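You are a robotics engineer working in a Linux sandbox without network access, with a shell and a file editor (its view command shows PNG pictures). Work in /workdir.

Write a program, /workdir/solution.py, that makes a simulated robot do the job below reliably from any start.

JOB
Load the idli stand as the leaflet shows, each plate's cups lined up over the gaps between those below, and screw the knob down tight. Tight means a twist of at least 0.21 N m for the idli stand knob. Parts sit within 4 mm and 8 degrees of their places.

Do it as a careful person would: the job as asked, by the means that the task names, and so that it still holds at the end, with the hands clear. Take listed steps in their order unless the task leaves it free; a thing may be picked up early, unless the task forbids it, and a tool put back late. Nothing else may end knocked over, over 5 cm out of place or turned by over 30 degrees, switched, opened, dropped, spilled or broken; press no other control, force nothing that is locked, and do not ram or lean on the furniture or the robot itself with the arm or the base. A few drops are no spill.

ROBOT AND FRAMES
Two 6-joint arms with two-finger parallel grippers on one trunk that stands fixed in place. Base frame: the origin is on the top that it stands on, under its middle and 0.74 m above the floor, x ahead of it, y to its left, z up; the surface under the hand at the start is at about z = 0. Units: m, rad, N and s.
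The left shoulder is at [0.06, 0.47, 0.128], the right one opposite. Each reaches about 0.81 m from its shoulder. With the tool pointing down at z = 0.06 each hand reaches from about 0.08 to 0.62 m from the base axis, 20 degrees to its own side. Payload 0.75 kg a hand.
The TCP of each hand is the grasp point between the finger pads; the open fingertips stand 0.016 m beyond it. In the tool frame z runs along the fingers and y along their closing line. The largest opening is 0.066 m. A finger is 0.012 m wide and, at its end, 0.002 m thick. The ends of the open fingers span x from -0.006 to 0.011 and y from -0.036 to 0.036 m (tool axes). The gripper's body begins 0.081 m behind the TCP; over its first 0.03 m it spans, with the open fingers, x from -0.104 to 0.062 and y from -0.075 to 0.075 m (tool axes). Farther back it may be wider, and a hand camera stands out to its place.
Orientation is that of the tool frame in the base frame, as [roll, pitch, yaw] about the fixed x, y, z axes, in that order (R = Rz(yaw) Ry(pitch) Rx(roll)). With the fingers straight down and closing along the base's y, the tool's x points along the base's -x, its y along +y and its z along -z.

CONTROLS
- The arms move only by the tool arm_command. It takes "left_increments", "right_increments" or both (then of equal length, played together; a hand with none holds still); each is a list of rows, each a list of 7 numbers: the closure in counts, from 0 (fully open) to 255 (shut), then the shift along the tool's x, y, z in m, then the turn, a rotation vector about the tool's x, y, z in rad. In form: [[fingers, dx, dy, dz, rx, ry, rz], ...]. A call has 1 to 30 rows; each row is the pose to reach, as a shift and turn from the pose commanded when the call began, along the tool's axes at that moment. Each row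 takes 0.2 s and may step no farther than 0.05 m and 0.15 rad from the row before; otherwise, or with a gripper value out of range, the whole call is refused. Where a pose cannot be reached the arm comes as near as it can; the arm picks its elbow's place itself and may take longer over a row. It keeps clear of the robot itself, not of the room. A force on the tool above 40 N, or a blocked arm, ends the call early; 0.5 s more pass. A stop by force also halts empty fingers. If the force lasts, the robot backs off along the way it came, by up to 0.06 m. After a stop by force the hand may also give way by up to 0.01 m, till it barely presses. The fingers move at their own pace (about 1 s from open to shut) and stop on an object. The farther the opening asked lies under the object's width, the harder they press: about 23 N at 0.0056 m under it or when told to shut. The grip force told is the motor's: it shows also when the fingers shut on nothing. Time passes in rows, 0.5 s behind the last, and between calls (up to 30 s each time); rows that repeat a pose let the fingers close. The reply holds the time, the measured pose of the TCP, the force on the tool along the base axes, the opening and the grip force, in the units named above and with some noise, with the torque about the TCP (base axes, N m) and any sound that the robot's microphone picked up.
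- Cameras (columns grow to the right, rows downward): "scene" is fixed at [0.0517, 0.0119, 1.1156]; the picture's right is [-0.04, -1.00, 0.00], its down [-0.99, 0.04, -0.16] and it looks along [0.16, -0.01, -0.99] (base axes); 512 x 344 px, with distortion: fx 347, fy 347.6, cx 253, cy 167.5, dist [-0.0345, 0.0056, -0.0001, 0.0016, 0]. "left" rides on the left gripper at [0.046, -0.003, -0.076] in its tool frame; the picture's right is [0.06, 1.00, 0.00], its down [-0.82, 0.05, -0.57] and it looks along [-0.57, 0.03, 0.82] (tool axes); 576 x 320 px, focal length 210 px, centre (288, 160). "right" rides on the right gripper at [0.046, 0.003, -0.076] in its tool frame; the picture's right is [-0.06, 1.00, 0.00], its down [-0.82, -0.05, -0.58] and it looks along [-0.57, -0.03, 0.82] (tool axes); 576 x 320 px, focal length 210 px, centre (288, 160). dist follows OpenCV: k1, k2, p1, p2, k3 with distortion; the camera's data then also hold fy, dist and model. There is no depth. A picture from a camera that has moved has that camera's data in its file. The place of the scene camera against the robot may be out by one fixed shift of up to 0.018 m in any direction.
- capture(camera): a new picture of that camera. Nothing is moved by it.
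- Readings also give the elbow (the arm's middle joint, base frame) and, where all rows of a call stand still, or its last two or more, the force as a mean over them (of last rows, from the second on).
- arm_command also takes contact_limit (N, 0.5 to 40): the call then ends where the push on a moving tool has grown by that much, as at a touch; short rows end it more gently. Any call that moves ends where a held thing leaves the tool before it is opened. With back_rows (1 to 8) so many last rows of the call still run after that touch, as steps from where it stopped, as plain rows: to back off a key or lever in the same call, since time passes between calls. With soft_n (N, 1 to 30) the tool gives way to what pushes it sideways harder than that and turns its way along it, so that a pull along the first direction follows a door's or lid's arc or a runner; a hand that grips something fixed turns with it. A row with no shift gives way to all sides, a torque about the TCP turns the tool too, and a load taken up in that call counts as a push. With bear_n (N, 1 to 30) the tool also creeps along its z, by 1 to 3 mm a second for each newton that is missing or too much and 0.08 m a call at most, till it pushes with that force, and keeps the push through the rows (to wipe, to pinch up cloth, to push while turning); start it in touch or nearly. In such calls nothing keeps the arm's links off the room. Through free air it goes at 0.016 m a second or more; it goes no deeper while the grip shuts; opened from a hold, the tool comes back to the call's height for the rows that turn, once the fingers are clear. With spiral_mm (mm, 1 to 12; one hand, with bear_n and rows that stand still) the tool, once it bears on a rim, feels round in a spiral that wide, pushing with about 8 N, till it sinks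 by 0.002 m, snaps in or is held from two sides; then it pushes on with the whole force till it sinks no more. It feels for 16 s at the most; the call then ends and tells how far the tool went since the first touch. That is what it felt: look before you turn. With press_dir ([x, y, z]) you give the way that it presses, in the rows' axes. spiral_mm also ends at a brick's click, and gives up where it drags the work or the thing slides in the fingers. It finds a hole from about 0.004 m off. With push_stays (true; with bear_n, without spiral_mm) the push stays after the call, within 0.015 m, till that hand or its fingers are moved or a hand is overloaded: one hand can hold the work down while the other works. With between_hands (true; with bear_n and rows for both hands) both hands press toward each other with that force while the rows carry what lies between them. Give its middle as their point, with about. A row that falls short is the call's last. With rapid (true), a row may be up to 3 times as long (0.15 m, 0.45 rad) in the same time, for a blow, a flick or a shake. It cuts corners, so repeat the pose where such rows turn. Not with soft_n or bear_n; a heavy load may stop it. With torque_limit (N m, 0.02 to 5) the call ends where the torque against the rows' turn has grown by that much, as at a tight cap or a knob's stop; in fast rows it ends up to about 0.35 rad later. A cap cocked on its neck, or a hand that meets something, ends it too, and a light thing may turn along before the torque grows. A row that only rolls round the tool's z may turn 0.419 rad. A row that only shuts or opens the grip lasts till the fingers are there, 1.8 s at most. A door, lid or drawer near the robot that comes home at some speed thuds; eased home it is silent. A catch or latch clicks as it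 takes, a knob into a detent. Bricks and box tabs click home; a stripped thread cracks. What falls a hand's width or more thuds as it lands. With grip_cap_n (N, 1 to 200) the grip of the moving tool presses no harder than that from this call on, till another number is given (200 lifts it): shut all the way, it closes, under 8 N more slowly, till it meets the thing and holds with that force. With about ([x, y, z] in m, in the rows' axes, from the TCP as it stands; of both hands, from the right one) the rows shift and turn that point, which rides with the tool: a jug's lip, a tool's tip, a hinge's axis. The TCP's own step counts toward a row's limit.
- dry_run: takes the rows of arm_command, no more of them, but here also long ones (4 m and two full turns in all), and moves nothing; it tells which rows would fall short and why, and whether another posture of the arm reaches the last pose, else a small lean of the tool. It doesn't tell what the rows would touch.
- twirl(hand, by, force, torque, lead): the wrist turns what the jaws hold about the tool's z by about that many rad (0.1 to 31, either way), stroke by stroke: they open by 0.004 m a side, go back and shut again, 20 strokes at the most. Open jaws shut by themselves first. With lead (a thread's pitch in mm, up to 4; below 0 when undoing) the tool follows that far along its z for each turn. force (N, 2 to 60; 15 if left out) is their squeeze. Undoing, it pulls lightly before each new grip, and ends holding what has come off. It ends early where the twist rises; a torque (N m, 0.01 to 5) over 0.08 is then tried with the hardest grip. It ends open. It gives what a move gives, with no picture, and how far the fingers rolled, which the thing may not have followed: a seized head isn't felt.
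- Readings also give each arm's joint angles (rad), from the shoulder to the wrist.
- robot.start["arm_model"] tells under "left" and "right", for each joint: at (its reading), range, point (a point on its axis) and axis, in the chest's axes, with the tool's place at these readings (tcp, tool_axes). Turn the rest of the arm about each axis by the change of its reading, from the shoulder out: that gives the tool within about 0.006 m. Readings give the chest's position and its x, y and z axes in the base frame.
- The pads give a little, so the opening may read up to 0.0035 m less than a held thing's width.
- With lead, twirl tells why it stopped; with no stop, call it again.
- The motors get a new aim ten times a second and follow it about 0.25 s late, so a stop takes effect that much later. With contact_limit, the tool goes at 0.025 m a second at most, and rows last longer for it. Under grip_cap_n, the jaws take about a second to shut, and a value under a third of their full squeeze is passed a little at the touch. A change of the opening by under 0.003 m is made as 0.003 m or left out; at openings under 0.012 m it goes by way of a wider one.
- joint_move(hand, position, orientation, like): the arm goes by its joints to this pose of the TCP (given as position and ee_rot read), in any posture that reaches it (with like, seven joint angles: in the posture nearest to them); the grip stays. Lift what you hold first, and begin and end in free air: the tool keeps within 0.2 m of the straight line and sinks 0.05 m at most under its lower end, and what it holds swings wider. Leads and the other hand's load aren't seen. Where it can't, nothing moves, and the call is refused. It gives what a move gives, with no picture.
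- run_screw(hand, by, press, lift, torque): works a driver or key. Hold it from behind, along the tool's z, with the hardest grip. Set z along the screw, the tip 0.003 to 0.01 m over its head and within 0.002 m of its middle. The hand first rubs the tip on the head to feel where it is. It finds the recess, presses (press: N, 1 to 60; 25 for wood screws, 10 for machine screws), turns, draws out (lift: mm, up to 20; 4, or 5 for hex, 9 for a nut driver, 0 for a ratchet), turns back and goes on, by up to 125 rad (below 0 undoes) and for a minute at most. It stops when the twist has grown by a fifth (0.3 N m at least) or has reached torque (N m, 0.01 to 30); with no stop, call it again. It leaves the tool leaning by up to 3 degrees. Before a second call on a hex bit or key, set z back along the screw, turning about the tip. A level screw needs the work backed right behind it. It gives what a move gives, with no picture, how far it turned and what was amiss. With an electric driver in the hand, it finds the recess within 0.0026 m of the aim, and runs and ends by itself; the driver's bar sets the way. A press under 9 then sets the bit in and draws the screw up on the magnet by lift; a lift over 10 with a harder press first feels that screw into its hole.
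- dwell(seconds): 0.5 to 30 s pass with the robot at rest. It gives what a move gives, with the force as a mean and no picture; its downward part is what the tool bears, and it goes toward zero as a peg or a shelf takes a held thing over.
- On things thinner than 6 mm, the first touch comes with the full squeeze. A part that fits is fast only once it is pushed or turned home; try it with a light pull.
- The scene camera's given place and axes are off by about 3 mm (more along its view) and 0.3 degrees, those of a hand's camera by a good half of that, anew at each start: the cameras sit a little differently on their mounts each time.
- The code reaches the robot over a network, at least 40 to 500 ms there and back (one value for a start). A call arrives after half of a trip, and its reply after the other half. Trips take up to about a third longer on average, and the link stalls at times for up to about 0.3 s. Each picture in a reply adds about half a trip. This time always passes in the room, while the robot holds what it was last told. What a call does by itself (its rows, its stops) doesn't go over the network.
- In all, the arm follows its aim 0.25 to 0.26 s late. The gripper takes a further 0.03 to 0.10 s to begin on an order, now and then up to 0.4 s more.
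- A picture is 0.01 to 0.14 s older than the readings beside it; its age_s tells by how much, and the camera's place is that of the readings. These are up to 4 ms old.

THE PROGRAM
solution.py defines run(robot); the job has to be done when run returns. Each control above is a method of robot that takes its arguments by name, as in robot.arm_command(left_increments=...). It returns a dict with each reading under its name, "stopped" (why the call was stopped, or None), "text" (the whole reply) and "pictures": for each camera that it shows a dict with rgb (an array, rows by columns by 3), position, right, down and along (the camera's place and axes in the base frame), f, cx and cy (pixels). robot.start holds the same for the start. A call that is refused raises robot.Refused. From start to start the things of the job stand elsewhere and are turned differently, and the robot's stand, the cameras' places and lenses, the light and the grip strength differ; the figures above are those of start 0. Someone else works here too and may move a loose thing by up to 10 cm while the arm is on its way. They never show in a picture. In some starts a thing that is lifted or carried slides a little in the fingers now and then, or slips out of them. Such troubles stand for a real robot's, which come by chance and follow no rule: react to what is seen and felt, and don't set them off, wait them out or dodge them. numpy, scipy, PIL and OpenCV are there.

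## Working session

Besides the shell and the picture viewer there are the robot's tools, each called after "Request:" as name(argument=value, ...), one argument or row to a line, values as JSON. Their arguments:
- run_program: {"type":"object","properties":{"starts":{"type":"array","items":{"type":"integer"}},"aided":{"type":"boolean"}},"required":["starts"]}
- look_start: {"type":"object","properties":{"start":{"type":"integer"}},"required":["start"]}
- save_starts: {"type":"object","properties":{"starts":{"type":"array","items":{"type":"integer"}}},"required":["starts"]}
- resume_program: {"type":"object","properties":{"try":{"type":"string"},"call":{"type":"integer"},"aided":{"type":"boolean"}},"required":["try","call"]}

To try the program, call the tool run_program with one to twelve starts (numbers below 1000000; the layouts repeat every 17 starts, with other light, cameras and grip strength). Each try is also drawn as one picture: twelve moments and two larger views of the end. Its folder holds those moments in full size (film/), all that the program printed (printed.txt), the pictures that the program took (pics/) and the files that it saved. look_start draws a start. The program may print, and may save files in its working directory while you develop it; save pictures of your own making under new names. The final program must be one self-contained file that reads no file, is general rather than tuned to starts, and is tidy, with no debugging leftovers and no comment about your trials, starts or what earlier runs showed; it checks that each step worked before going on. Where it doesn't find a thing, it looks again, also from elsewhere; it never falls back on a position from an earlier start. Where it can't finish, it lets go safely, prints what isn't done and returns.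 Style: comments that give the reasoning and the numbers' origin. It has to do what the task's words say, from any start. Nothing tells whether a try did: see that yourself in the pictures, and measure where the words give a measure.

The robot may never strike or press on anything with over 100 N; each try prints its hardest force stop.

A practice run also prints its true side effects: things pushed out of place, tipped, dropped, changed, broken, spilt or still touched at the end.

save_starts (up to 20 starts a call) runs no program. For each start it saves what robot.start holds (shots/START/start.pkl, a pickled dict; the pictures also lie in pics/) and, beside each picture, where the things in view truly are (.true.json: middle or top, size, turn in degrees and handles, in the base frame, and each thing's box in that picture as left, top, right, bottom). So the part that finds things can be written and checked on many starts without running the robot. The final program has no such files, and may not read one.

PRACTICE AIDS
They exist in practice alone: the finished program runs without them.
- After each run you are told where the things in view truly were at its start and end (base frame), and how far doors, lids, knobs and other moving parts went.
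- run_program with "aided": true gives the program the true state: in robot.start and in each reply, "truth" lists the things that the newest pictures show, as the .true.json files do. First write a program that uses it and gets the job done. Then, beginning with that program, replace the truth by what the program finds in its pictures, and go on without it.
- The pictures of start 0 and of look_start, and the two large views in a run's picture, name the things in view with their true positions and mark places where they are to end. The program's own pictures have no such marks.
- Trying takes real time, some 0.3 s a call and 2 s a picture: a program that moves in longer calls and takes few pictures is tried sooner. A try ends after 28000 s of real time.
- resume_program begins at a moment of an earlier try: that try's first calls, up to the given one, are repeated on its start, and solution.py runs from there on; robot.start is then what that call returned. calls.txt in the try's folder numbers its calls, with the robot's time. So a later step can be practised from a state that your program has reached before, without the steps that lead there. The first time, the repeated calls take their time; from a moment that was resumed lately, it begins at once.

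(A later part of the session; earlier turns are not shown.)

Request:
run_program(
  starts=[340,341,342,343,344,345,346,347,348,349,350,351],
  aided=false,
)

```text
start 340: the program ran to its end; ended at 1104 s after 716 calls; force stops 0; side effects: none; picture: runs/067_start340/film.png
truly, at the start (base frame, m): idli stand middle [0.309, 0.042, 0.081], turned -92.0 degrees; plate spacer middle [0.467, 0.034, 0.009], turned 110.0 degrees; filled idli plate middle [0.359, 0.229, 0.014], turned -92.0 degrees; plate spacer middle [0.161, 0.188, 0.009], turned 74.0 degrees; filled idli plate middle [0.379, -0.136, 0.014], turned -8.0 degrees; plate spacer middle [0.237, 0.14, 0.009], turned 112.0 degrees; filled idli plate middle [0.363, 0.477, 0.014], turned -77.0 degrees; plate spacer middle [0.22, -0.12, 0.009], turned -22.0 degrees; filled idli plate middle [0.149, -0.296, 0.014], turned 160.0 degrees; locking collar middle [0.41, 0.097, 0.005], turned 117.0 degrees; idli stand knob middle [0.142, 0.049, 0.013], turned -66.0 degrees; idli stand leaflet middle [0.61, 0.047, 0.133], turned -91.0 degrees
truly, at the end (base frame, m): idli stand middle [0.308, 0.046, 0.081], turned -91.0 degrees; filled idli plate middle [0.308, 0.045, 0.062], turned -135.0 degrees; filled idli plate middle [0.308, 0.046, 0.03], turned 90.0 degrees; filled idli plate middle [0.307, 0.047, 0.126], turned -135.0 degrees; filled idli plate middle [0.308, 0.046, 0.094], turned -90.0 degrees; locking collar middle [0.308, 0.046, 0.144], turned -175.0 degrees; idli stand knob middle [0.308, 0.046, 0.162], turned 76.0 degrees
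The stand is loaded and the knob is tight.

start 341: the program ran to its end; ended at 1060 s after 765 calls; force stops 0; side effects: none; picture: runs/067_start341/film.png
truly, at the start (base frame, m): idli stand middle [0.3, -0.008, 0.081], turned 86.0 degrees; plate spacer middle [0.083, 0.046, 0.009], turned 63.0 degrees; filled idli plate middle [0.4, 0.175, 0.014], turned -82.0 degrees; plate spacer middle [0.42, 0.051, 0.009], turned -44.0 degrees; filled idli plate middle [0.391, -0.19, 0.014], turned -95.0 degrees; plate spacer middle [0.184, 0.069, 0.009], turned 136.0 degrees; filled idli plate middle [0.329, 0.359, 0.014], turned -64.0 degrees; plate spacer middle [0.249, -0.183, 0.009], turned -116.0 degrees; filled idli plate middle [0.322, -0.392, 0.014], turned -92.0 degrees; locking collar middle [0.251, 0.168, 0.005], turned 126.0 degrees; idli stand knob middle [0.197, -0.009, 0.013], turned -118.0 degrees; idli stand leaflet middle [0.615, 0.086, 0.133], turned -91.0 degrees
truly, at the end (base frame, m): idli stand middle [0.304, -0.033, 0.081], turned 83.0 degrees; filled idli plate middle [0.305, -0.033, 0.062], turned -47.0 degrees; filled idli plate middle [0.303, -0.034, 0.03], turned 179.0 degrees; filled idli plate middle [0.304, -0.033, 0.126], turned -47.0 degrees; filled idli plate middle [0.303, -0.033, 0.094], turned -2.0 degrees; locking collar middle [0.305, -0.033, 0.144], turned 153.0 degrees; idli stand knob middle [0.304, -0.033, 0.162], turned -73.0 degrees
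The stand is loaded and the knob is tight.

start 342: the program ran to its end; ended at 1137 s after 809 calls; force stops 0; side effects: none; picture: runs/067_start342/film.png
truly, at the start (base frame, m): idli stand middle [0.31, -0.01, 0.081], turned -90.0 degrees; plate spacer middle [0.199, 0.023, 0.009], turned 95.0 degrees; filled idli plate middle [0.381, 0.185, 0.014], turned -105.0 degrees; plate spacer middle [0.265, -0.096, 0.009], turned 121.0 degrees; filled idli plate middle [0.37, -0.219, 0.014], turned -99.0 degrees; plate spacer middle [0.113, 0.024, 0.009], turned 18.0 degrees; filled idli plate middle [0.267, 0.433, 0.014], turned 161.0 degrees; plate spacer middle [0.208, -0.189, 0.009], turned 169.0 degrees; filled idli plate middle [0.292, -0.442, 0.014], turned 8.0 degrees; locking collar middle [0.221, 0.086, 0.005], turned 85.0 degrees; idli stand knob middle [0.174, -0.052, 0.013], turned -86.0 degrees; idli stand leaflet middle [0.609, -0.01, 0.133], turned -90.0 degrees
truly, at the end (base frame, m): idli stand middle [0.313, 0.025, 0.081], turned -91.0 degrees; filled idli plate middle [0.312, 0.026, 0.03], turned -2.0 degrees; filled idli plate middle [0.313, 0.026, 0.062], turned -137.0 degrees; filled idli plate middle [0.313, 0.026, 0.094], turned -2.0 degrees; filled idli plate middle [0.313, 0.026, 0.126], turned 134.0 degrees; locking collar middle [0.313, 0.026, 0.144], turned 54.0 degrees; idli stand knob middle [0.313, 0.025, 0.162], turned -110.0 degrees
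Trying again: the plate is not where it was seen.
The stand is loaded and the knob is tight.

start 343: the program ran to its end; ended at 1158 s after 698 calls; force stops 0; side effects: none; picture: runs/067_start343/film.png
truly, at the start (base frame, m): idli stand middle [0.26, -0.068, 0.081], turned -90.0 degrees; plate spacer middle [0.049, -0.078, 0.009], turned 60.0 degrees; filled idli plate middle [0.353, 0.103, 0.014], turned -93.0 degrees; plate spacer middle [0.081, -0.009, 0.009], turned 179.0 degrees; filled idli plate middle [0.349, -0.269, 0.014], turned -97.0 degrees; plate spacer middle [0.133, -0.021, 0.009], turned 76.0 degrees; filled idli plate middle [0.3, 0.324, 0.014], turned -58.0 degrees; plate spacer middle [0.093, -0.222, 0.009], turned 91.0 degrees; filled idli plate middle [0.271, -0.512, 0.014], turned -11.0 degrees; locking collar middle [0.108, -0.125, 0.005], turned 11.0 degrees; idli stand knob middle [0.214, -0.224, 0.013], turned -79.0 degrees; idli stand leaflet middle [0.568, -0.072, 0.133], turned -90.0 degrees
truly, at the end (base frame, m): idli stand middle [0.259, -0.066, 0.081], turned -91.0 degrees; filled idli plate middle [0.259, -0.065, 0.03], turned 178.0 degrees; filled idli plate middle [0.258, -0.067, 0.062], turned -47.0 degrees; filled idli plate middle [0.258, -0.067, 0.094], turned 178.0 degrees; filled idli plate middle [0.259, -0.065, 0.126], turned 133.0 degrees; locking collar middle [0.259, -0.066, 0.144], turned 23.0 degrees; idli stand knob middle [0.259, -0.066, 0.162], turned 27.0 degrees
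The stand is loaded and the knob is tight.

start 344: the program ran to its end; ended at 1154 s after 725 calls; force stops 0; side effects: none; picture: runs/067_start344/film.png
truly, at the start (base frame, m): idli stand middle [0.337, 0.048, 0.081], turned -83.0 degrees; plate spacer middle [0.279, 0.143, 0.009], turned -172.0 degrees; filled idli plate middle [0.409, 0.222, 0.014], turned -85.0 degrees; plate spacer middle [0.167, 0.067, 0.009], turned -154.0 degrees; filled idli plate middle [0.393, -0.159, 0.014], turned -96.0 degrees; plate spacer middle [0.209, -0.07, 0.009], turned -58.0 degrees; filled idli plate middle [0.334, 0.437, 0.014], turned 91.0 degrees; plate spacer middle [0.116, 0.014, 0.009], turned -19.0 degrees; filled idli plate middle [0.31, -0.397, 0.014], turned 100.0 degrees; locking collar middle [0.12, 0.109, 0.005], turned -17.0 degrees; idli stand knob middle [0.175, -0.011, 0.013], turned -71.0 degrees; idli stand leaflet middle [0.616, 0.034, 0.133], turned -91.0 degrees
truly, at the end (base frame, m): idli stand middle [0.337, 0.05, 0.081], turned -86.0 degrees; filled idli plate middle [0.337, 0.051, 0.03], turned -4.0 degrees; filled idli plate middle [0.338, 0.05, 0.062], turned -139.0 degrees; filled idli plate middle [0.337, 0.051, 0.094], turned 86.0 degrees; filled idli plate middle [0.337, 0.051, 0.126], turned -139.0 degrees; locking collar middle [0.337, 0.051, 0.144], turned 38.0 degrees; idli stand knob middle [0.337, 0.05, 0.162], turned -34.0 degrees
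The stand is loaded and the knob is tight.

start 345: the program ran to its end; ended at 1112 s after 786 calls; force stops 0; side effects: none; picture: runs/067_start345/film.png
truly, at the start (base frame, m): idli stand middle [0.248, 0.034, 0.081], turned -93.0 degrees; plate spacer middle [0.37, 0.045, 0.009], turned -161.0 degrees; filled idli plate middle [0.358, 0.27, 0.014], turned -98.0 degrees; plate spacer middle [0.144, 0.05, 0.009], turned -139.0 degrees; filled idli plate middle [0.34, -0.154, 0.014], turned -104.0 degrees; plate spacer middle [0.405, 0.12, 0.009], turned -44.0 degrees; filled idli plate middle [0.189, 0.308, 0.014], turned -95.0 degrees; plate spacer middle [0.109, -0.25, 0.009], turned 115.0 degrees; filled idli plate middle [0.234, -0.321, 0.014], turned -93.0 degrees; locking collar middle [0.122, 0.156, 0.005], turned -118.0 degrees; idli stand knob middle [0.141, -0.018, 0.013], turned -73.0 degrees; idli stand leaflet middle [0.568, 0.015, 0.133], turned -89.0 degrees
truly, at the end (base frame, m): idli stand middle [0.25, 0.031, 0.081], turned -101.0 degrees; filled idli plate middle [0.249, 0.031, 0.094], turned 169.0 degrees; filled idli plate middle [0.25, 0.03, 0.03], turned -10.0 degrees; filled idli plate middle [0.249, 0.031, 0.062], turned 34.0 degrees; filled idli plate middle [0.25, 0.03, 0.126], turned 34.0 degrees; locking collar middle [0.249, 0.031, 0.144], turned 112.0 degrees; idli stand knob middle [0.25, 0.031, 0.162], turned -14.0 degrees
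Trying again: the plate is not where it was seen.
The stand is loaded and the knob is tight.

start 346: the program ran to its end; ended at 1079 s after 783 calls; force stops 0; side effects: none; picture: runs/067_start346/film.png
truly, at the start (base frame, m): idli stand middle [0.307, -0.005, 0.081], turned 171.0 degrees; plate spacer middle [0.466, 0.03, 0.009], turned -60.0 degrees; filled idli plate middle [0.411, 0.192, 0.014], turned -83.0 degrees; plate spacer middle [0.184, -0.21, 0.009], turned -168.0 degrees; filled idli plate middle [0.384, -0.192, 0.014], turned -105.0 degrees; plate spacer middle [0.171, 0.01, 0.009], turned -74.0 degrees; filled idli plate middle [0.332, 0.413, 0.014], turned 10.0 degrees; plate spacer middle [0.162, -0.254, 0.009], turned 143.0 degrees; filled idli plate middle [0.27, -0.437, 0.014], turned 116.0 degrees; locking collar middle [0.191, -0.094, 0.005], turned 34.0 degrees; idli stand knob middle [0.142, -0.04, 0.013], turned 97.0 degrees; idli stand leaflet middle [0.616, -0.022, 0.133], turned -90.0 degrees
truly, at the end (base frame, m): idli stand middle [0.297, -0.025, 0.081], turned 165.0 degrees; filled idli plate middle [0.297, -0.024, 0.062], turned -45.0 degrees; filled idli plate middle [0.296, -0.025, 0.03], turned -90.0 degrees; filled idli plate middle [0.297, -0.024, 0.126], turned -45.0 degrees; filled idli plate middle [0.297, -0.024, 0.094], turned -89.0 degrees; locking collar middle [0.297, -0.024, 0.144], turned 81.0 degrees; idli stand knob middle [0.297, -0.025, 0.162], turned -29.0 degrees
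The stand is loaded and the knob is tight.

start 347: the program ran to its end; ended at 1740 s after 1031 calls; force stops 0; side effects: none; picture: runs/067_start347/film.png
truly, at the start (base frame, m): idli stand middle [0.323, -0.01, 0.081], turned -99.0 degrees; plate spacer middle [0.199, 0.067, 0.009], turned 143.0 degrees; filled idli plate middle [0.389, 0.173, 0.014], turned -84.0 degrees; plate spacer middle [0.081, -0.015, 0.009], turned 176.0 degrees; filled idli plate middle [0.4, -0.195, 0.014], turned -104.0 degrees; plate spacer middle [0.104, -0.063, 0.009], turned 119.0 degrees; filled idli plate middle [0.404, 0.402, 0.014], turned -171.0 degrees; plate spacer middle [0.234, -0.231, 0.009], turned 120.0 degrees; filled idli plate middle [0.341, -0.434, 0.014], turned 48.0 degrees; locking collar middle [0.453, -0.024, 0.005], turned -80.0 degrees; idli stand knob middle [0.157, -0.029, 0.013], turned -121.0 degrees; idli stand leaflet middle [0.615, -0.016, 0.133], turned -91.0 degrees
truly, at the end (base frame, m): idli stand middle [0.308, -0.034, 0.081], turned -107.0 degrees; filled idli plate middle [0.308, -0.034, 0.062], turned -51.0 degrees; filled idli plate middle [0.308, -0.035, 0.03], turned -96.0 degrees; filled idli plate middle [0.308, -0.034, 0.126], turned 129.0 degrees; filled idli plate middle [0.309, -0.035, 0.094], turned 174.0 degrees; locking collar middle [0.308, -0.035, 0.144], turned 30.0 degrees; idli stand knob middle [0.308, -0.034, 0.162], turned 116.0 degrees
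Trying again: the right arm stopped: stopped in row 9 (right hand): the held thing left the tool; the commanded pose is now the measured one.
The stand is loaded and the knob is tight.

start 348: the program ran to its end; ended at 1140 s after 768 calls; force stops 0; side effects: none; picture: runs/067_start348/film.png
truly, at the start (base frame, m): idli stand middle [0.335, -0.05, 0.081], turned -91.0 degrees; plate spacer middle [0.198, -0.165, 0.009], turned -97.0 degrees; filled idli plate middle [0.39, 0.15, 0.014], turned -80.0 degrees; plate spacer middle [0.455, -0.032, 0.009], turned -19.0 degrees; filled idli plate middle [0.396, -0.237, 0.014], turned -98.0 degrees; plate spacer middle [0.246, -0.143, 0.009], turned -159.0 degrees; filled idli plate middle [0.189, 0.305, 0.014], turned -86.0 degrees; plate spacer middle [0.212, -0.264, 0.009], turned -17.0 degrees; filled idli plate middle [0.267, -0.424, 0.014], turned -87.0 degrees; locking collar middle [0.11, -0.048, 0.005], turned -137.0 degrees; idli stand knob middle [0.22, -0.022, 0.013], turned -28.0 degrees; idli stand leaflet middle [0.609, -0.06, 0.133], turned -90.0 degrees
truly, at the end (base frame, m): idli stand middle [0.332, -0.056, 0.081], turned -93.0 degrees; filled idli plate middle [0.332, -0.056, 0.062], turned -138.0 degrees; filled idli plate middle [0.333, -0.055, 0.03], turned 179.0 degrees; filled idli plate middle [0.332, -0.055, 0.126], turned 41.0 degrees; filled idli plate middle [0.332, -0.056, 0.094], turned 177.0 degrees; locking collar middle [0.332, -0.056, 0.144], turned 161.0 degrees; idli stand knob middle [0.332, -0.056, 0.162], turned -87.0 degrees
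The stand is loaded and the knob is tight.

start 349: the program ran to its end; ended at 1169 s after 769 calls; force stops 0; side effects: none; picture: runs/067_start349/film.png
truly, at the start (base frame, m): idli stand middle [0.37, 0.023, 0.081], turned -165.0 degrees; plate spacer middle [0.087, 0.125, 0.009], turned 164.0 degrees; filled idli plate middle [0.4, 0.225, 0.014], turned -82.0 degrees; plate spacer middle [0.193, 0.061, 0.009], turned 72.0 degrees; filled idli plate middle [0.34, -0.17, 0.014], turned 163.0 degrees; plate spacer middle [0.237, 0.11, 0.009], turned 142.0 degrees; filled idli plate middle [0.253, 0.405, 0.014], turned -64.0 degrees; plate spacer middle [0.194, -0.066, 0.009], turned 87.0 degrees; filled idli plate middle [0.366, -0.413, 0.014], turned 64.0 degrees; locking collar middle [0.241, 0.064, 0.005], turned 160.0 degrees; idli stand knob middle [0.192, 0.001, 0.013], turned -96.0 degrees; idli stand leaflet middle [0.609, 0.033, 0.133], turned -89.0 degrees
truly, at the end (base frame, m): idli stand middle [0.353, 0.055, 0.081], turned -166.0 degrees; filled idli plate middle [0.353, 0.055, 0.03], turned -2.0 degrees; filled idli plate middle [0.354, 0.055, 0.062], turned -137.0 degrees; filled idli plate middle [0.354, 0.055, 0.094], turned 178.0 degrees; filled idli plate middle [0.354, 0.056, 0.126], turned 43.0 degrees; locking collar middle [0.354, 0.055, 0.144], turned 112.0 degrees; idli stand knob middle [0.353, 0.055, 0.162], turned -56.0 degrees
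The stand is loaded and the knob is tight.

start 350: the program ran to its end; ended at 1313 s after 767 calls; force stops 0; side effects: none; picture: runs/067_start350/film.png
truly, at the start (base frame, m): idli stand middle [0.357, -0.01, 0.081], turned -83.0 degrees; plate spacer middle [0.202, 0.066, 0.009], turned 177.0 degrees; filled idli plate middle [0.4, 0.175, 0.014], turned -82.0 degrees; plate spacer middle [0.252, -0.213, 0.009], turned 160.0 degrees; filled idli plate middle [0.39, -0.191, 0.014], turned -102.0 degrees; plate spacer middle [0.15, -0.095, 0.009], turned -172.0 degrees; filled idli plate middle [0.249, 0.295, 0.014], turned -90.0 degrees; plate spacer middle [0.154, -0.235, 0.009], turned -132.0 degrees; filled idli plate middle [0.327, -0.371, 0.014], turned -121.0 degrees; locking collar middle [0.196, 0.136, 0.005], turned 35.0 degrees; idli stand knob middle [0.237, -0.13, 0.013], turned -71.0 degrees; idli stand leaflet middle [0.615, -0.035, 0.133], turned -90.0 degrees
truly, at the end (base frame, m): idli stand middle [0.334, -0.041, 0.081], turned -84.0 degrees; filled idli plate middle [0.333, -0.041, 0.062], turned -48.0 degrees; filled idli plate middle [0.333, -0.041, 0.03], turned 177.0 degrees; filled idli plate middle [0.334, -0.041, 0.126], turned -48.0 degrees; filled idli plate middle [0.334, -0.041, 0.094], turned 178.0 degrees; locking collar middle [0.334, -0.041, 0.144], turned 76.0 degrees; idli stand knob middle [0.334, -0.041, 0.162], turned -128.0 degrees
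The stand is loaded and the knob is tight.

start 351: the program ran to its end; ended at 1604 s after 820 calls; force stops 0; side effects: none; picture: runs/067_start351/film.png
truly, at the start (base frame, m): idli stand middle [0.313, -0.067, 0.081], turned -88.0 degrees; plate spacer middle [0.113, -0.152, 0.009], turned -160.0 degrees; filled idli plate middle [0.384, 0.113, 0.014], turned -90.0 degrees; plate spacer middle [0.153, 0.001, 0.009], turned 37.0 degrees; filled idli plate middle [0.359, -0.247, 0.014], turned -97.0 degrees; plate spacer middle [0.258, 0.068, 0.009], turned -159.0 degrees; filled idli plate middle [0.381, 0.348, 0.014], turned -135.0 degrees; plate spacer middle [0.101, -0.34, 0.009], turned -166.0 degrees; filled idli plate middle [0.273, -0.395, 0.014], turned -87.0 degrees; locking collar middle [0.189, 0.071, 0.005], turned -158.0 degrees; idli stand knob middle [0.135, -0.055, 0.013], turned -76.0 degrees; idli stand leaflet middle [0.614, -0.048, 0.133], turned -91.0 degrees
truly, at the end (base frame, m): idli stand middle [0.311, -0.068, 0.081], turned -88.0 degrees; filled idli plate middle [0.311, -0.068, 0.062], turned -45.0 degrees; filled idli plate middle [0.311, -0.067, 0.03], turned 180.0 degrees; filled idli plate middle [0.312, -0.068, 0.126], turned 134.0 degrees; filled idli plate middle [0.311, -0.068, 0.094], turned 179.0 degrees; locking collar middle [0.311, -0.068, 0.144], turned -145.0 degrees; idli stand knob middle [0.311, -0.068, 0.162], turned 113.0 degrees
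Trying again: the right arm stopped: stopped in row 4 (right hand): the held thing left the tool; the commanded pose is now the measured one.
The stand is loaded and the knob is tight.
```

View /workdir/runs/067_start347/film.png

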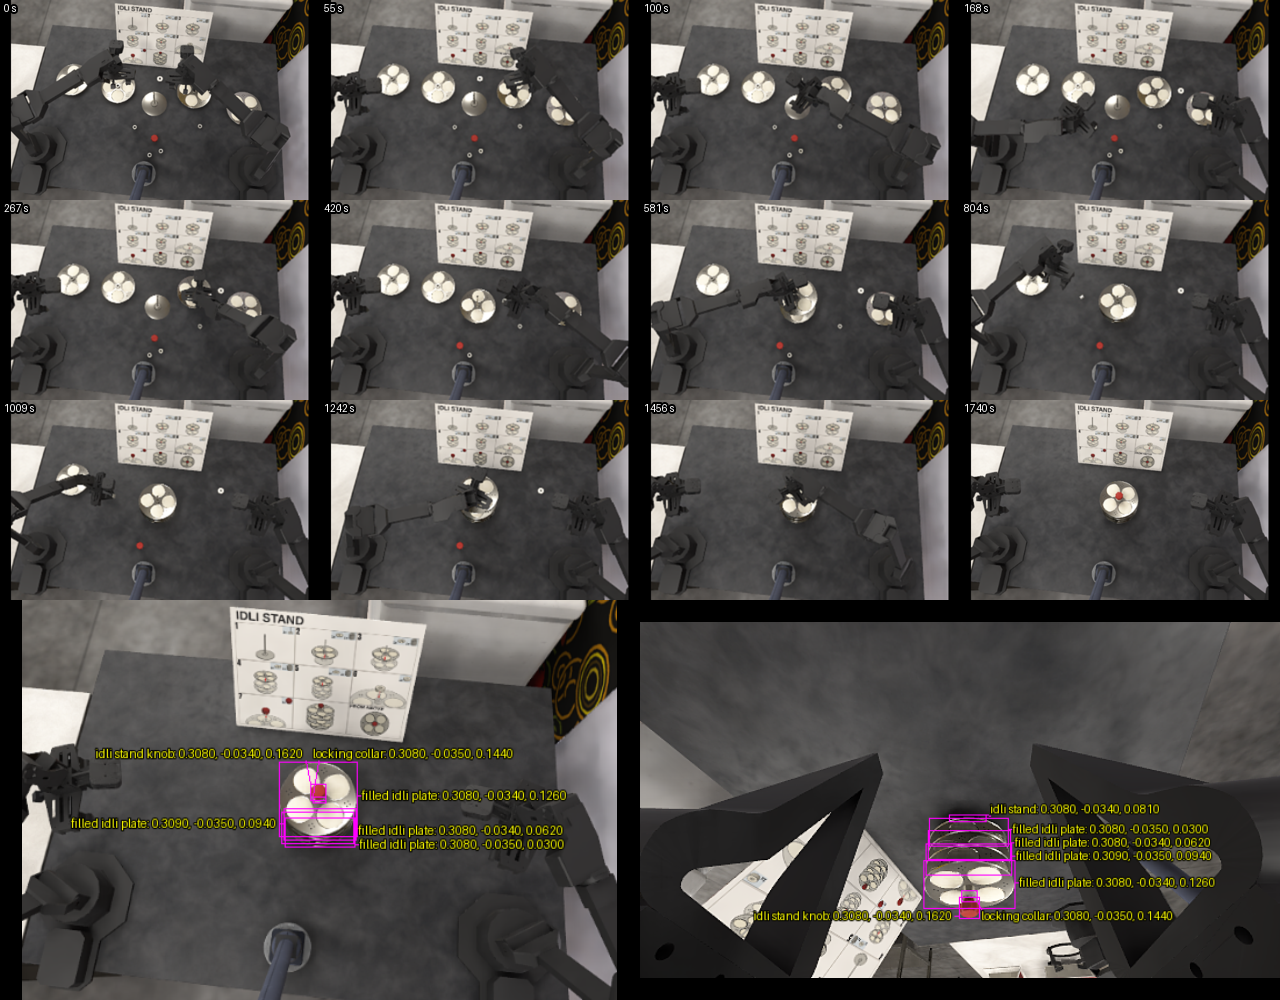

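```bash
cd /workdir; cat runs/067_start347/printed.txt; grep -n -i "thud\|left the tool\|crack\|click" runs/067_start347/calls.txt runs/067_start351/calls.txt | cut -c1-250 | head; head -c 1200 runs/067_start347/calls.txt; tail -n 12 runs/067_start347/calls.txt | cut -c1-200
```

```text
Trying again: the right arm stopped: stopped in row 9 (right hand): the held thing left the tool; the commanded pose is now the measured one.
The stand is loaded and the knob is tight.
1 0.9 s joint_move
2 1.9 s joint_move
3 7.2 s arm_command
4 12.6 s arm_command
5 16.9 s arm_command
6 17.2 s capture
7 20.5 s arm_command
8 20.8 s capture
9 25.4 s arm_command
10 25.6 s capture
11 29.2 s arm_command
12 29.4 s capture
13 33.3 s arm_command
14 33.7 s capture
15 38.3 s arm_command
16 38.5 s capture
17 41.9 s arm_command
18 46.2 s arm_command
19 46.5 s capture
20 49.8 s arm_command
21 50.1 s capture
22 54.6 s arm_command
23 54.8 s capture
24 58.2 s arm_command
25 58.6 s capture
26 62.3 s arm_command
27 62.6 s capture
28 67.0 s arm_command
29 67.2 s capture
30 77.9 s arm_command
31 78.2 s capture
32 79.6 s arm_command
33 79.9 s capture
34 81.6 s arm_command
35 83.0 s arm_command
36 83.2 s capture
37 84.8 s arm_command
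38 86.2 s arm_command
39 87.5 s arm_command
40 89.3 s arm_command
41 90.7 s arm_command
42 92.3 s arm_command
43 93.7 s arm_command
44 95.0 s arm_command
45 96.6 s arm_command
46 98.2 s arm_command
47 100.1 s arm_command
48 100.4 s capture
49 102.1 s arm_command
50 104.2 s arm_command
51 104.5 s capture
52 109.0 s arm_command
53 109.3 s capture
54 112.3 s arm_command
55 112.6 s capture
56 114.3 s arm_command
57 115.7 s arm_command
58 116.0 s capture
59 1171020 1722.4 s arm_command
1021 1722.7 s capture
1022 1724.2 s arm_command
1023 1724.5 s capture
1024 1725.7 s arm_command
1025 1727.2 s arm_command
1026 1727.5 s capture
1027 1729.3 s arm_command
1028 1731.0 s arm_command
1029 1732.4 s arm_command
1030 1733.7 s arm_command
1031 1739.6 s arm_command
```

Request:
run_program(
  starts=[352,353,354,355,356,357,358,359,360,361,362,363],
  aided=false,
)

```text
start 352: the program ran to its end; ended at 1046 s after 730 calls; force stops 0; side effects: none; picture: runs/068_start352/film.png
truly, at the start (base frame, m): idli stand middle [0.32, -0.059, 0.081], turned -89.0 degrees; plate spacer middle [0.15, -0.059, 0.009], turned -93.0 degrees; filled idli plate middle [0.382, 0.145, 0.014], turned -82.0 degrees; plate spacer middle [0.392, -0.424, 0.009], turned -46.0 degrees; filled idli plate middle [0.4, -0.245, 0.014], turned -104.0 degrees; plate spacer middle [0.268, -0.191, 0.009], turned -157.0 degrees; filled idli plate middle [0.207, 0.312, 0.014], turned -80.0 degrees; plate spacer middle [0.151, -0.117, 0.009], turned -168.0 degrees; filled idli plate middle [0.273, -0.426, 0.014], turned -91.0 degrees; locking collar middle [0.231, 0.099, 0.005], turned -111.0 degrees; idli stand knob middle [0.184, -0.003, 0.013], turned -83.0 degrees; idli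 stand leaflet middle [0.609, -0.06, 0.133], turned -90.0 degrees
truly, at the end (base frame, m): idli stand middle [0.321, -0.071, 0.081], turned -97.0 degrees; filled idli plate middle [0.321, -0.07, 0.062], turned -144.0 degrees; filled idli plate middle [0.32, -0.071, 0.03], turned 171.0 degrees; filled idli plate middle [0.321, -0.071, 0.126], turned 35.0 degrees; filled idli plate middle [0.321, -0.071, 0.094], turned 171.0 degrees; locking collar middle [0.322, -0.071, 0.144], turned -149.0 degrees; idli stand knob middle [0.321, -0.071, 0.162], turned 139.0 degrees
The stand is loaded and the knob is tight.

start 353: the program ran to its end; ended at 1294 s after 871 calls; force stops 0; side effects: none; picture: runs/068_start353/film.png
truly, at the start (base frame, m): idli stand middle [0.31, -0.01, 0.081], turned -90.0 degrees; plate spacer middle [0.417, -0.017, 0.009], turned -180.0 degrees; filled idli plate middle [0.378, 0.181, 0.014], turned 0.0 degrees; plate spacer middle [0.09, 0.087, 0.009], turned 164.0 degrees; filled idli plate middle [0.377, -0.173, 0.014], turned -91.0 degrees; plate spacer middle [0.043, 0.207, 0.009], turned 7.0 degrees; filled idli plate middle [0.256, 0.423, 0.014], turned 20.0 degrees; plate spacer middle [0.227, 0.153, 0.009], turned 88.0 degrees; filled idli plate middle [0.38, -0.39, 0.014], turned -62.0 degrees; locking collar middle [0.226, -0.139, 0.005], turned 101.0 degrees; idli stand knob middle [0.137, -0.019, 0.013], turned -114.0 degrees; idli stand leaflet middle [0.612, 0.013, 0.133], turned -89.0 degrees
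truly, at the end (base frame, m): idli stand middle [0.264, 0.061, 0.081], turned -98.0 degrees; filled idli plate middle [0.263, 0.061, 0.03], turned 83.0 degrees; filled idli plate middle [0.263, 0.061, 0.062], turned -142.0 degrees; filled idli plate middle [0.264, 0.061, 0.094], turned -98.0 degrees; filled idli plate middle [0.263, 0.061, 0.126], turned -52.0 degrees; locking collar middle [0.263, 0.061, 0.144], turned 137.0 degrees; idli stand knob middle [0.264, 0.061, 0.162], turned -97.0 degrees
Trying again: the stand is not where it was seen.
The stand is loaded and the knob is tight.

start 354: the program ran to its end; ended at 997 s after 732 calls; force stops 0; side effects: none; picture: runs/068_start354/film.png
truly, at the start (base frame, m): idli stand middle [0.346, 0.046, 0.081], turned -84.0 degrees; plate spacer middle [0.202, 0.057, 0.009], turned -74.0 degrees; filled idli plate middle [0.369, 0.217, 0.014], turned -94.0 degrees; plate spacer middle [0.137, 0.095, 0.009], turned 14.0 degrees; filled idli plate middle [0.376, -0.137, 0.014], turned -85.0 degrees; plate spacer middle [0.104, -0.063, 0.009], turned 106.0 degrees; filled idli plate middle [0.271, 0.438, 0.014], turned -129.0 degrees; plate spacer middle [0.186, -0.098, 0.009], turned 28.0 degrees; filled idli plate middle [0.145, -0.273, 0.014], turned 35.0 degrees; locking collar middle [0.242, 0.257, 0.005], turned 125.0 degrees; idli stand knob middle [0.145, 0.022, 0.013], turned -110.0 degrees; idli stand leaflet middle [0.615, 0.022, 0.133], turned -90.0 degrees
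truly, at the end (base frame, m): idli stand middle [0.343, 0.049, 0.081], turned -86.0 degrees; filled idli plate middle [0.342, 0.048, 0.03], turned -3.0 degrees; filled idli plate middle [0.343, 0.05, 0.062], turned -137.0 degrees; filled idli plate middle [0.343, 0.05, 0.126], turned -48.0 degrees; filled idli plate middle [0.342, 0.048, 0.094], turned 87.0 degrees; locking collar middle [0.343, 0.049, 0.144], turned 76.0 degrees; idli stand knob middle [0.343, 0.049, 0.162], turned -175.0 degrees
The stand is loaded and the knob is tight.

start 355: the program ran to its end; ended at 1342 s after 822 calls; force stops 0; side effects: none; picture: runs/068_start355/film.png
truly, at the start (base frame, m): idli stand middle [0.312, -0.001, 0.081], turned -95.0 degrees; plate spacer middle [0.21, -0.113, 0.009], turned -107.0 degrees; filled idli plate middle [0.405, 0.192, 0.014], turned -88.0 degrees; plate spacer middle [0.075, -0.107, 0.009], turned -106.0 degrees; filled idli plate middle [0.398, -0.222, 0.014], turned -92.0 degrees; plate spacer middle [0.274, 0.097, 0.009], turned -67.0 degrees; filled idli plate middle [0.23, 0.3, 0.014], turned -38.0 degrees; plate spacer middle [0.227, -0.297, 0.009], turned 179.0 degrees; filled idli plate middle [0.257, -0.45, 0.014], turned 104.0 degrees; locking collar middle [0.463, 0.055, 0.005], turned 8.0 degrees; idli stand knob middle [0.206, 0.036, 0.013], turned -111.0 degrees; idli stand leaflet middle [0.612, 0.009, 0.133], turned -90.0 degrees
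truly, at the end (base frame, m): idli stand middle [0.298, -0.025, 0.081], turned -94.0 degrees; filled idli plate middle [0.297, -0.024, 0.062], turned -46.0 degrees; filled idli plate middle [0.298, -0.024, 0.03], turned 179.0 degrees; filled idli plate middle [0.298, -0.024, 0.094], turned -92.0 degrees; filled idli plate middle [0.298, -0.024, 0.126], turned -137.0 degrees; locking collar middle [0.297, -0.024, 0.144], turned 4.0 degrees; idli stand knob middle [0.298, -0.025, 0.162], turned 148.0 degrees
Trying again: the spacer is not where it was seen.
The stand is loaded and the knob is tight.

start 356: the program ran to its end; ended at 1426 s after 835 calls; force stops 0; side effects: none; picture: runs/068_start356/film.png
truly, at the start (base frame, m): idli stand middle [0.322, -0.003, 0.081], turned -99.0 degrees; plate spacer middle [0.242, 0.121, 0.009], turned 31.0 degrees; filled idli plate middle [0.4, 0.189, 0.014], turned -87.0 degrees; plate spacer middle [0.2, 0.18, 0.009], turned 110.0 degrees; filled idli plate middle [0.382, -0.206, 0.014], turned -106.0 degrees; plate spacer middle [0.445, -0.053, 0.009], turned 11.0 degrees; filled idli plate middle [0.22, 0.333, 0.014], turned -67.0 degrees; plate spacer middle [0.183, 0.092, 0.009], turned -110.0 degrees; filled idli plate middle [0.173, -0.296, 0.014], turned -98.0 degrees; locking collar middle [0.154, -0.057, 0.005], turned 0.0 degrees; idli stand knob middle [0.205, -0.143, 0.013], turned -94.0 degrees; idli stand leaflet middle [0.609, -0.01, 0.133], turned -90.0 degrees
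truly, at the end (base frame, m): idli stand middle [0.285, -0.057, 0.081], turned -107.0 degrees; filled idli plate middle [0.284, -0.057, 0.062], turned -50.0 degrees; filled idli plate middle [0.285, -0.056, 0.03], turned -94.0 degrees; filled idli plate middle [0.284, -0.056, 0.126], turned 41.0 degrees; filled idli plate middle [0.284, -0.057, 0.094], turned 176.0 degrees; locking collar middle [0.284, -0.057, 0.144], turned 11.0 degrees; idli stand knob middle [0.285, -0.057, 0.162], turned -135.0 degrees
Trying again: the stand is not where it was seen.
The stand is loaded and the knob is tight.

start 357: the program ran to its end; ended at 988 s after 727 calls; force stops 0; side effects: none; picture: runs/068_start357/film.png
truly, at the start (base frame, m): idli stand middle [0.309, 0.042, 0.081], turned -92.0 degrees; plate spacer middle [0.467, 0.034, 0.009], turned 110.0 degrees; filled idli plate middle [0.359, 0.229, 0.014], turned -92.0 degrees; plate spacer middle [0.161, 0.188, 0.009], turned 74.0 degrees; filled idli plate middle [0.379, -0.136, 0.014], turned -8.0 degrees; plate spacer middle [0.237, 0.14, 0.009], turned 112.0 degrees; filled idli plate middle [0.363, 0.477, 0.014], turned -77.0 degrees; plate spacer middle [0.22, -0.12, 0.009], turned -22.0 degrees; filled idli plate middle [0.149, -0.296, 0.014], turned 160.0 degrees; locking collar middle [0.41, 0.097, 0.005], turned 117.0 degrees; idli stand knob middle [0.142, 0.049, 0.013], turned -66.0 degrees; idli stand leaflet middle [0.61, 0.047, 0.133], turned -91.0 degrees
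truly, at the end (base frame, m): idli stand middle [0.306, 0.049, 0.081], turned -88.0 degrees; filled idli plate middle [0.305, 0.049, 0.062], turned -131.0 degrees; filled idli plate middle [0.306, 0.049, 0.03], turned 94.0 degrees; filled idli plate middle [0.305, 0.05, 0.126], turned -133.0 degrees; filled idli plate middle [0.306, 0.05, 0.094], turned -87.0 degrees; locking collar middle [0.305, 0.05, 0.144], turned -168.0 degrees; idli stand knob middle [0.306, 0.049, 0.162], turned 93.0 degrees
The stand is loaded and the knob is tight.

start 358: the program ran to its end; ended at 1835 s after 981 calls; force stops 0; side effects: none; picture: runs/068_start358/film.png
truly, at the start (base frame, m): idli stand middle [0.3, -0.008, 0.081], turned 86.0 degrees; plate spacer middle [0.083, 0.046, 0.009], turned 63.0 degrees; filled idli plate middle [0.4, 0.175, 0.014], turned -82.0 degrees; plate spacer middle [0.42, 0.051, 0.009], turned -44.0 degrees; filled idli plate middle [0.391, -0.19, 0.014], turned -95.0 degrees; plate spacer middle [0.184, 0.069, 0.009], turned 136.0 degrees; filled idli plate middle [0.329, 0.359, 0.014], turned -64.0 degrees; plate spacer middle [0.249, -0.183, 0.009], turned -116.0 degrees; filled idli plate middle [0.322, -0.392, 0.014], turned -92.0 degrees; locking collar middle [0.251, 0.168, 0.005], turned 126.0 degrees; idli stand knob middle [0.197, -0.009, 0.013], turned -118.0 degrees; idli stand leaflet middle [0.615, 0.086, 0.133], turned -91.0 degrees
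truly, at the end (base frame, m): idli stand middle [0.327, -0.043, 0.081], turned 86.0 degrees; filled idli plate middle [0.327, -0.042, 0.062], turned -46.0 degrees; filled idli plate middle [0.326, -0.043, 0.03], turned 179.0 degrees; filled idli plate middle [0.326, -0.043, 0.126], turned -47.0 degrees; filled idli plate middle [0.327, -0.042, 0.094], turned -2.0 degrees; locking collar middle [0.326, -0.043, 0.144], turned 153.0 degrees; idli stand knob middle [0.327, -0.043, 0.162], turned -118.0 degrees
Trying again: the stand is not where it was seen.
Trying again: the left arm stopped: stopped in row 9 (left hand): the held thing left the tool; the commanded pose is now the measured one.
The stand is loaded and the knob is tight.

start 359: the program ran to its end; ended at 1129 s after 794 calls; force stops 0; side effects: none; picture: runs/068_start359/film.png
truly, at the start (base frame, m): idli stand middle [0.31, -0.01, 0.081], turned -90.0 degrees; plate spacer middle [0.199, 0.023, 0.009], turned 95.0 degrees; filled idli plate middle [0.381, 0.185, 0.014], turned -105.0 degrees; plate spacer middle [0.265, -0.096, 0.009], turned 121.0 degrees; filled idli plate middle [0.37, -0.219, 0.014], turned -99.0 degrees; plate spacer middle [0.113, 0.024, 0.009], turned 18.0 degrees; filled idli plate middle [0.267, 0.433, 0.014], turned 161.0 degrees; plate spacer middle [0.208, -0.189, 0.009], turned 169.0 degrees; filled idli plate middle [0.292, -0.442, 0.014], turned 8.0 degrees; locking collar middle [0.221, 0.086, 0.005], turned 85.0 degrees; idli stand knob middle [0.174, -0.052, 0.013], turned -86.0 degrees; idli stand leaflet middle [0.609, -0.01, 0.133], turned -90.0 degrees
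truly, at the end (base frame, m): idli stand middle [0.31, 0.026, 0.081], turned -94.0 degrees; filled idli plate middle [0.31, 0.027, 0.03], turned -3.0 degrees; filled idli plate middle [0.31, 0.026, 0.062], turned -138.0 degrees; filled idli plate middle [0.31, 0.027, 0.094], turned -2.0 degrees; filled idli plate middle [0.309, 0.027, 0.126], turned 132.0 degrees; locking collar middle [0.309, 0.027, 0.144], turned 43.0 degrees; idli stand knob middle [0.31, 0.026, 0.162], turned -131.0 degrees
The stand is loaded and the knob is tight.

start 360: the program ran to its end; ended at 1194 s after 705 calls; force stops 0; side effects: none; picture: runs/068_start360/film.png
truly, at the start (base frame, m): idli stand middle [0.26, -0.068, 0.081], turned -90.0 degrees; plate spacer middle [0.049, -0.078, 0.009], turned 60.0 degrees; filled idli plate middle [0.353, 0.103, 0.014], turned -93.0 degrees; plate spacer middle [0.081, -0.009, 0.009], turned 179.0 degrees; filled idli plate middle [0.349, -0.269, 0.014], turned -97.0 degrees; plate spacer middle [0.133, -0.021, 0.009], turned 76.0 degrees; filled idli plate middle [0.3, 0.324, 0.014], turned -58.0 degrees; plate spacer middle [0.093, -0.222, 0.009], turned 91.0 degrees; filled idli plate middle [0.271, -0.512, 0.014], turned -11.0 degrees; locking collar middle [0.108, -0.125, 0.005], turned 11.0 degrees; idli stand knob middle [0.214, -0.224, 0.013], turned -79.0 degrees; idli stand leaflet middle [0.568, -0.072, 0.133], turned -90.0 degrees
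truly, at the end (base frame, m): idli stand middle [0.259, -0.064, 0.081], turned -93.0 degrees; filled idli plate middle [0.259, -0.064, 0.03], turned 177.0 degrees; filled idli plate middle [0.259, -0.064, 0.062], turned -49.0 degrees; filled idli plate middle [0.26, -0.064, 0.094], turned 176.0 degrees; filled idli plate middle [0.259, -0.063, 0.126], turned 131.0 degrees; locking collar middle [0.26, -0.064, 0.144], turned 20.0 degrees; idli stand knob middle [0.259, -0.064, 0.162], turned 27.0 degrees
The stand is loaded and the knob is tight.

start 361: the program ran to its end; ended at 1284 s after 777 calls; force stops 0; side effects: none; picture: runs/068_start361/film.png
truly, at the start (base frame, m): idli stand middle [0.337, 0.048, 0.081], turned -83.0 degrees; plate spacer middle [0.279, 0.143, 0.009], turned -172.0 degrees; filled idli plate middle [0.409, 0.222, 0.014], turned -85.0 degrees; plate spacer middle [0.167, 0.067, 0.009], turned -154.0 degrees; filled idli plate middle [0.393, -0.159, 0.014], turned -96.0 degrees; plate spacer middle [0.209, -0.07, 0.009], turned -58.0 degrees; filled idli plate middle [0.334, 0.437, 0.014], turned 91.0 degrees; plate spacer middle [0.116, 0.014, 0.009], turned -19.0 degrees; filled idli plate middle [0.31, -0.397, 0.014], turned 100.0 degrees; locking collar middle [0.12, 0.109, 0.005], turned -17.0 degrees; idli stand knob middle [0.175, -0.011, 0.013], turned -71.0 degrees; idli stand leaflet middle [0.616, 0.034, 0.133], turned -91.0 degrees
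truly, at the end (base frame, m): idli stand middle [0.339, 0.05, 0.081], turned -82.0 degrees; filled idli plate middle [0.339, 0.051, 0.03], turned 0.0 degrees; filled idli plate middle [0.34, 0.05, 0.062], turned -135.0 degrees; filled idli plate middle [0.339, 0.05, 0.094], turned 90.0 degrees; filled idli plate middle [0.34, 0.05, 0.126], turned -135.0 degrees; locking collar middle [0.339, 0.05, 0.144], turned 48.0 degrees; idli stand knob middle [0.339, 0.05, 0.162], turned -31.0 degrees
Trying again: the plate is not where it was seen.
The stand is loaded and the knob is tight.

start 362: the program ran to its end; ended at 1091 s after 747 calls; force stops 0; side effects: none; picture: runs/068_start362/film.png
truly, at the start (base frame, m): idli stand middle [0.248, 0.034, 0.081], turned -93.0 degrees; plate spacer middle [0.37, 0.045, 0.009], turned -161.0 degrees; filled idli plate middle [0.358, 0.27, 0.014], turned -98.0 degrees; plate spacer middle [0.144, 0.05, 0.009], turned -139.0 degrees; filled idli plate middle [0.34, -0.154, 0.014], turned -104.0 degrees; plate spacer middle [0.405, 0.12, 0.009], turned -44.0 degrees; filled idli plate middle [0.189, 0.308, 0.014], turned -95.0 degrees; plate spacer middle [0.109, -0.25, 0.009], turned 115.0 degrees; filled idli plate middle [0.234, -0.321, 0.014], turned -93.0 degrees; locking collar middle [0.122, 0.156, 0.005], turned -118.0 degrees; idli stand knob middle [0.141, -0.018, 0.013], turned -73.0 degrees; idli stand leaflet middle [0.568, 0.015, 0.133], turned -89.0 degrees
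truly, at the end (base frame, m): idli stand middle [0.246, 0.036, 0.081], turned -94.0 degrees; filled idli plate middle [0.246, 0.036, 0.062], turned -48.0 degrees; filled idli plate middle [0.246, 0.035, 0.03], turned -2.0 degrees; filled idli plate middle [0.246, 0.036, 0.094], turned -2.0 degrees; filled idli plate middle [0.246, 0.036, 0.126], turned 43.0 degrees; locking collar middle [0.246, 0.036, 0.144], turned 119.0 degrees; idli stand knob middle [0.246, 0.036, 0.162], turned -23.0 degrees
The stand is loaded and the knob is tight.

start 363: the program ran to its end; ended at 1136 s after 768 calls; force stops 0; side effects: none; picture: runs/068_start363/film.png
truly, at the start (base frame, m): idli stand middle [0.307, -0.005, 0.081], turned 171.0 degrees; plate spacer middle [0.466, 0.03, 0.009], turned -60.0 degrees; filled idli plate middle [0.411, 0.192, 0.014], turned -83.0 degrees; plate spacer middle [0.184, -0.21, 0.009], turned -168.0 degrees; filled idli plate middle [0.384, -0.192, 0.014], turned -105.0 degrees; plate spacer middle [0.171, 0.01, 0.009], turned -74.0 degrees; filled idli plate middle [0.332, 0.413, 0.014], turned 10.0 degrees; plate spacer middle [0.162, -0.254, 0.009], turned 143.0 degrees; filled idli plate middle [0.27, -0.437, 0.014], turned 116.0 degrees; locking collar middle [0.191, -0.094, 0.005], turned 34.0 degrees; idli stand knob middle [0.142, -0.04, 0.013], turned 97.0 degrees; idli stand leaflet middle [0.616, -0.022, 0.133], turned -90.0 degrees
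truly, at the end (base frame, m): idli stand middle [0.29, 0.018, 0.081], turned 162.0 degrees; filled idli plate middle [0.29, 0.019, 0.03], turned -4.0 degrees; filled idli plate middle [0.291, 0.018, 0.062], turned -50.0 degrees; filled idli plate middle [0.29, 0.019, 0.094], turned -94.0 degrees; filled idli plate middle [0.29, 0.019, 0.126], turned -140.0 degrees; locking collar middle [0.29, 0.019, 0.144], turned -12.0 degrees; idli stand knob middle [0.29, 0.018, 0.162], turned 120.0 degrees
The stand is loaded and the knob is tight.
```

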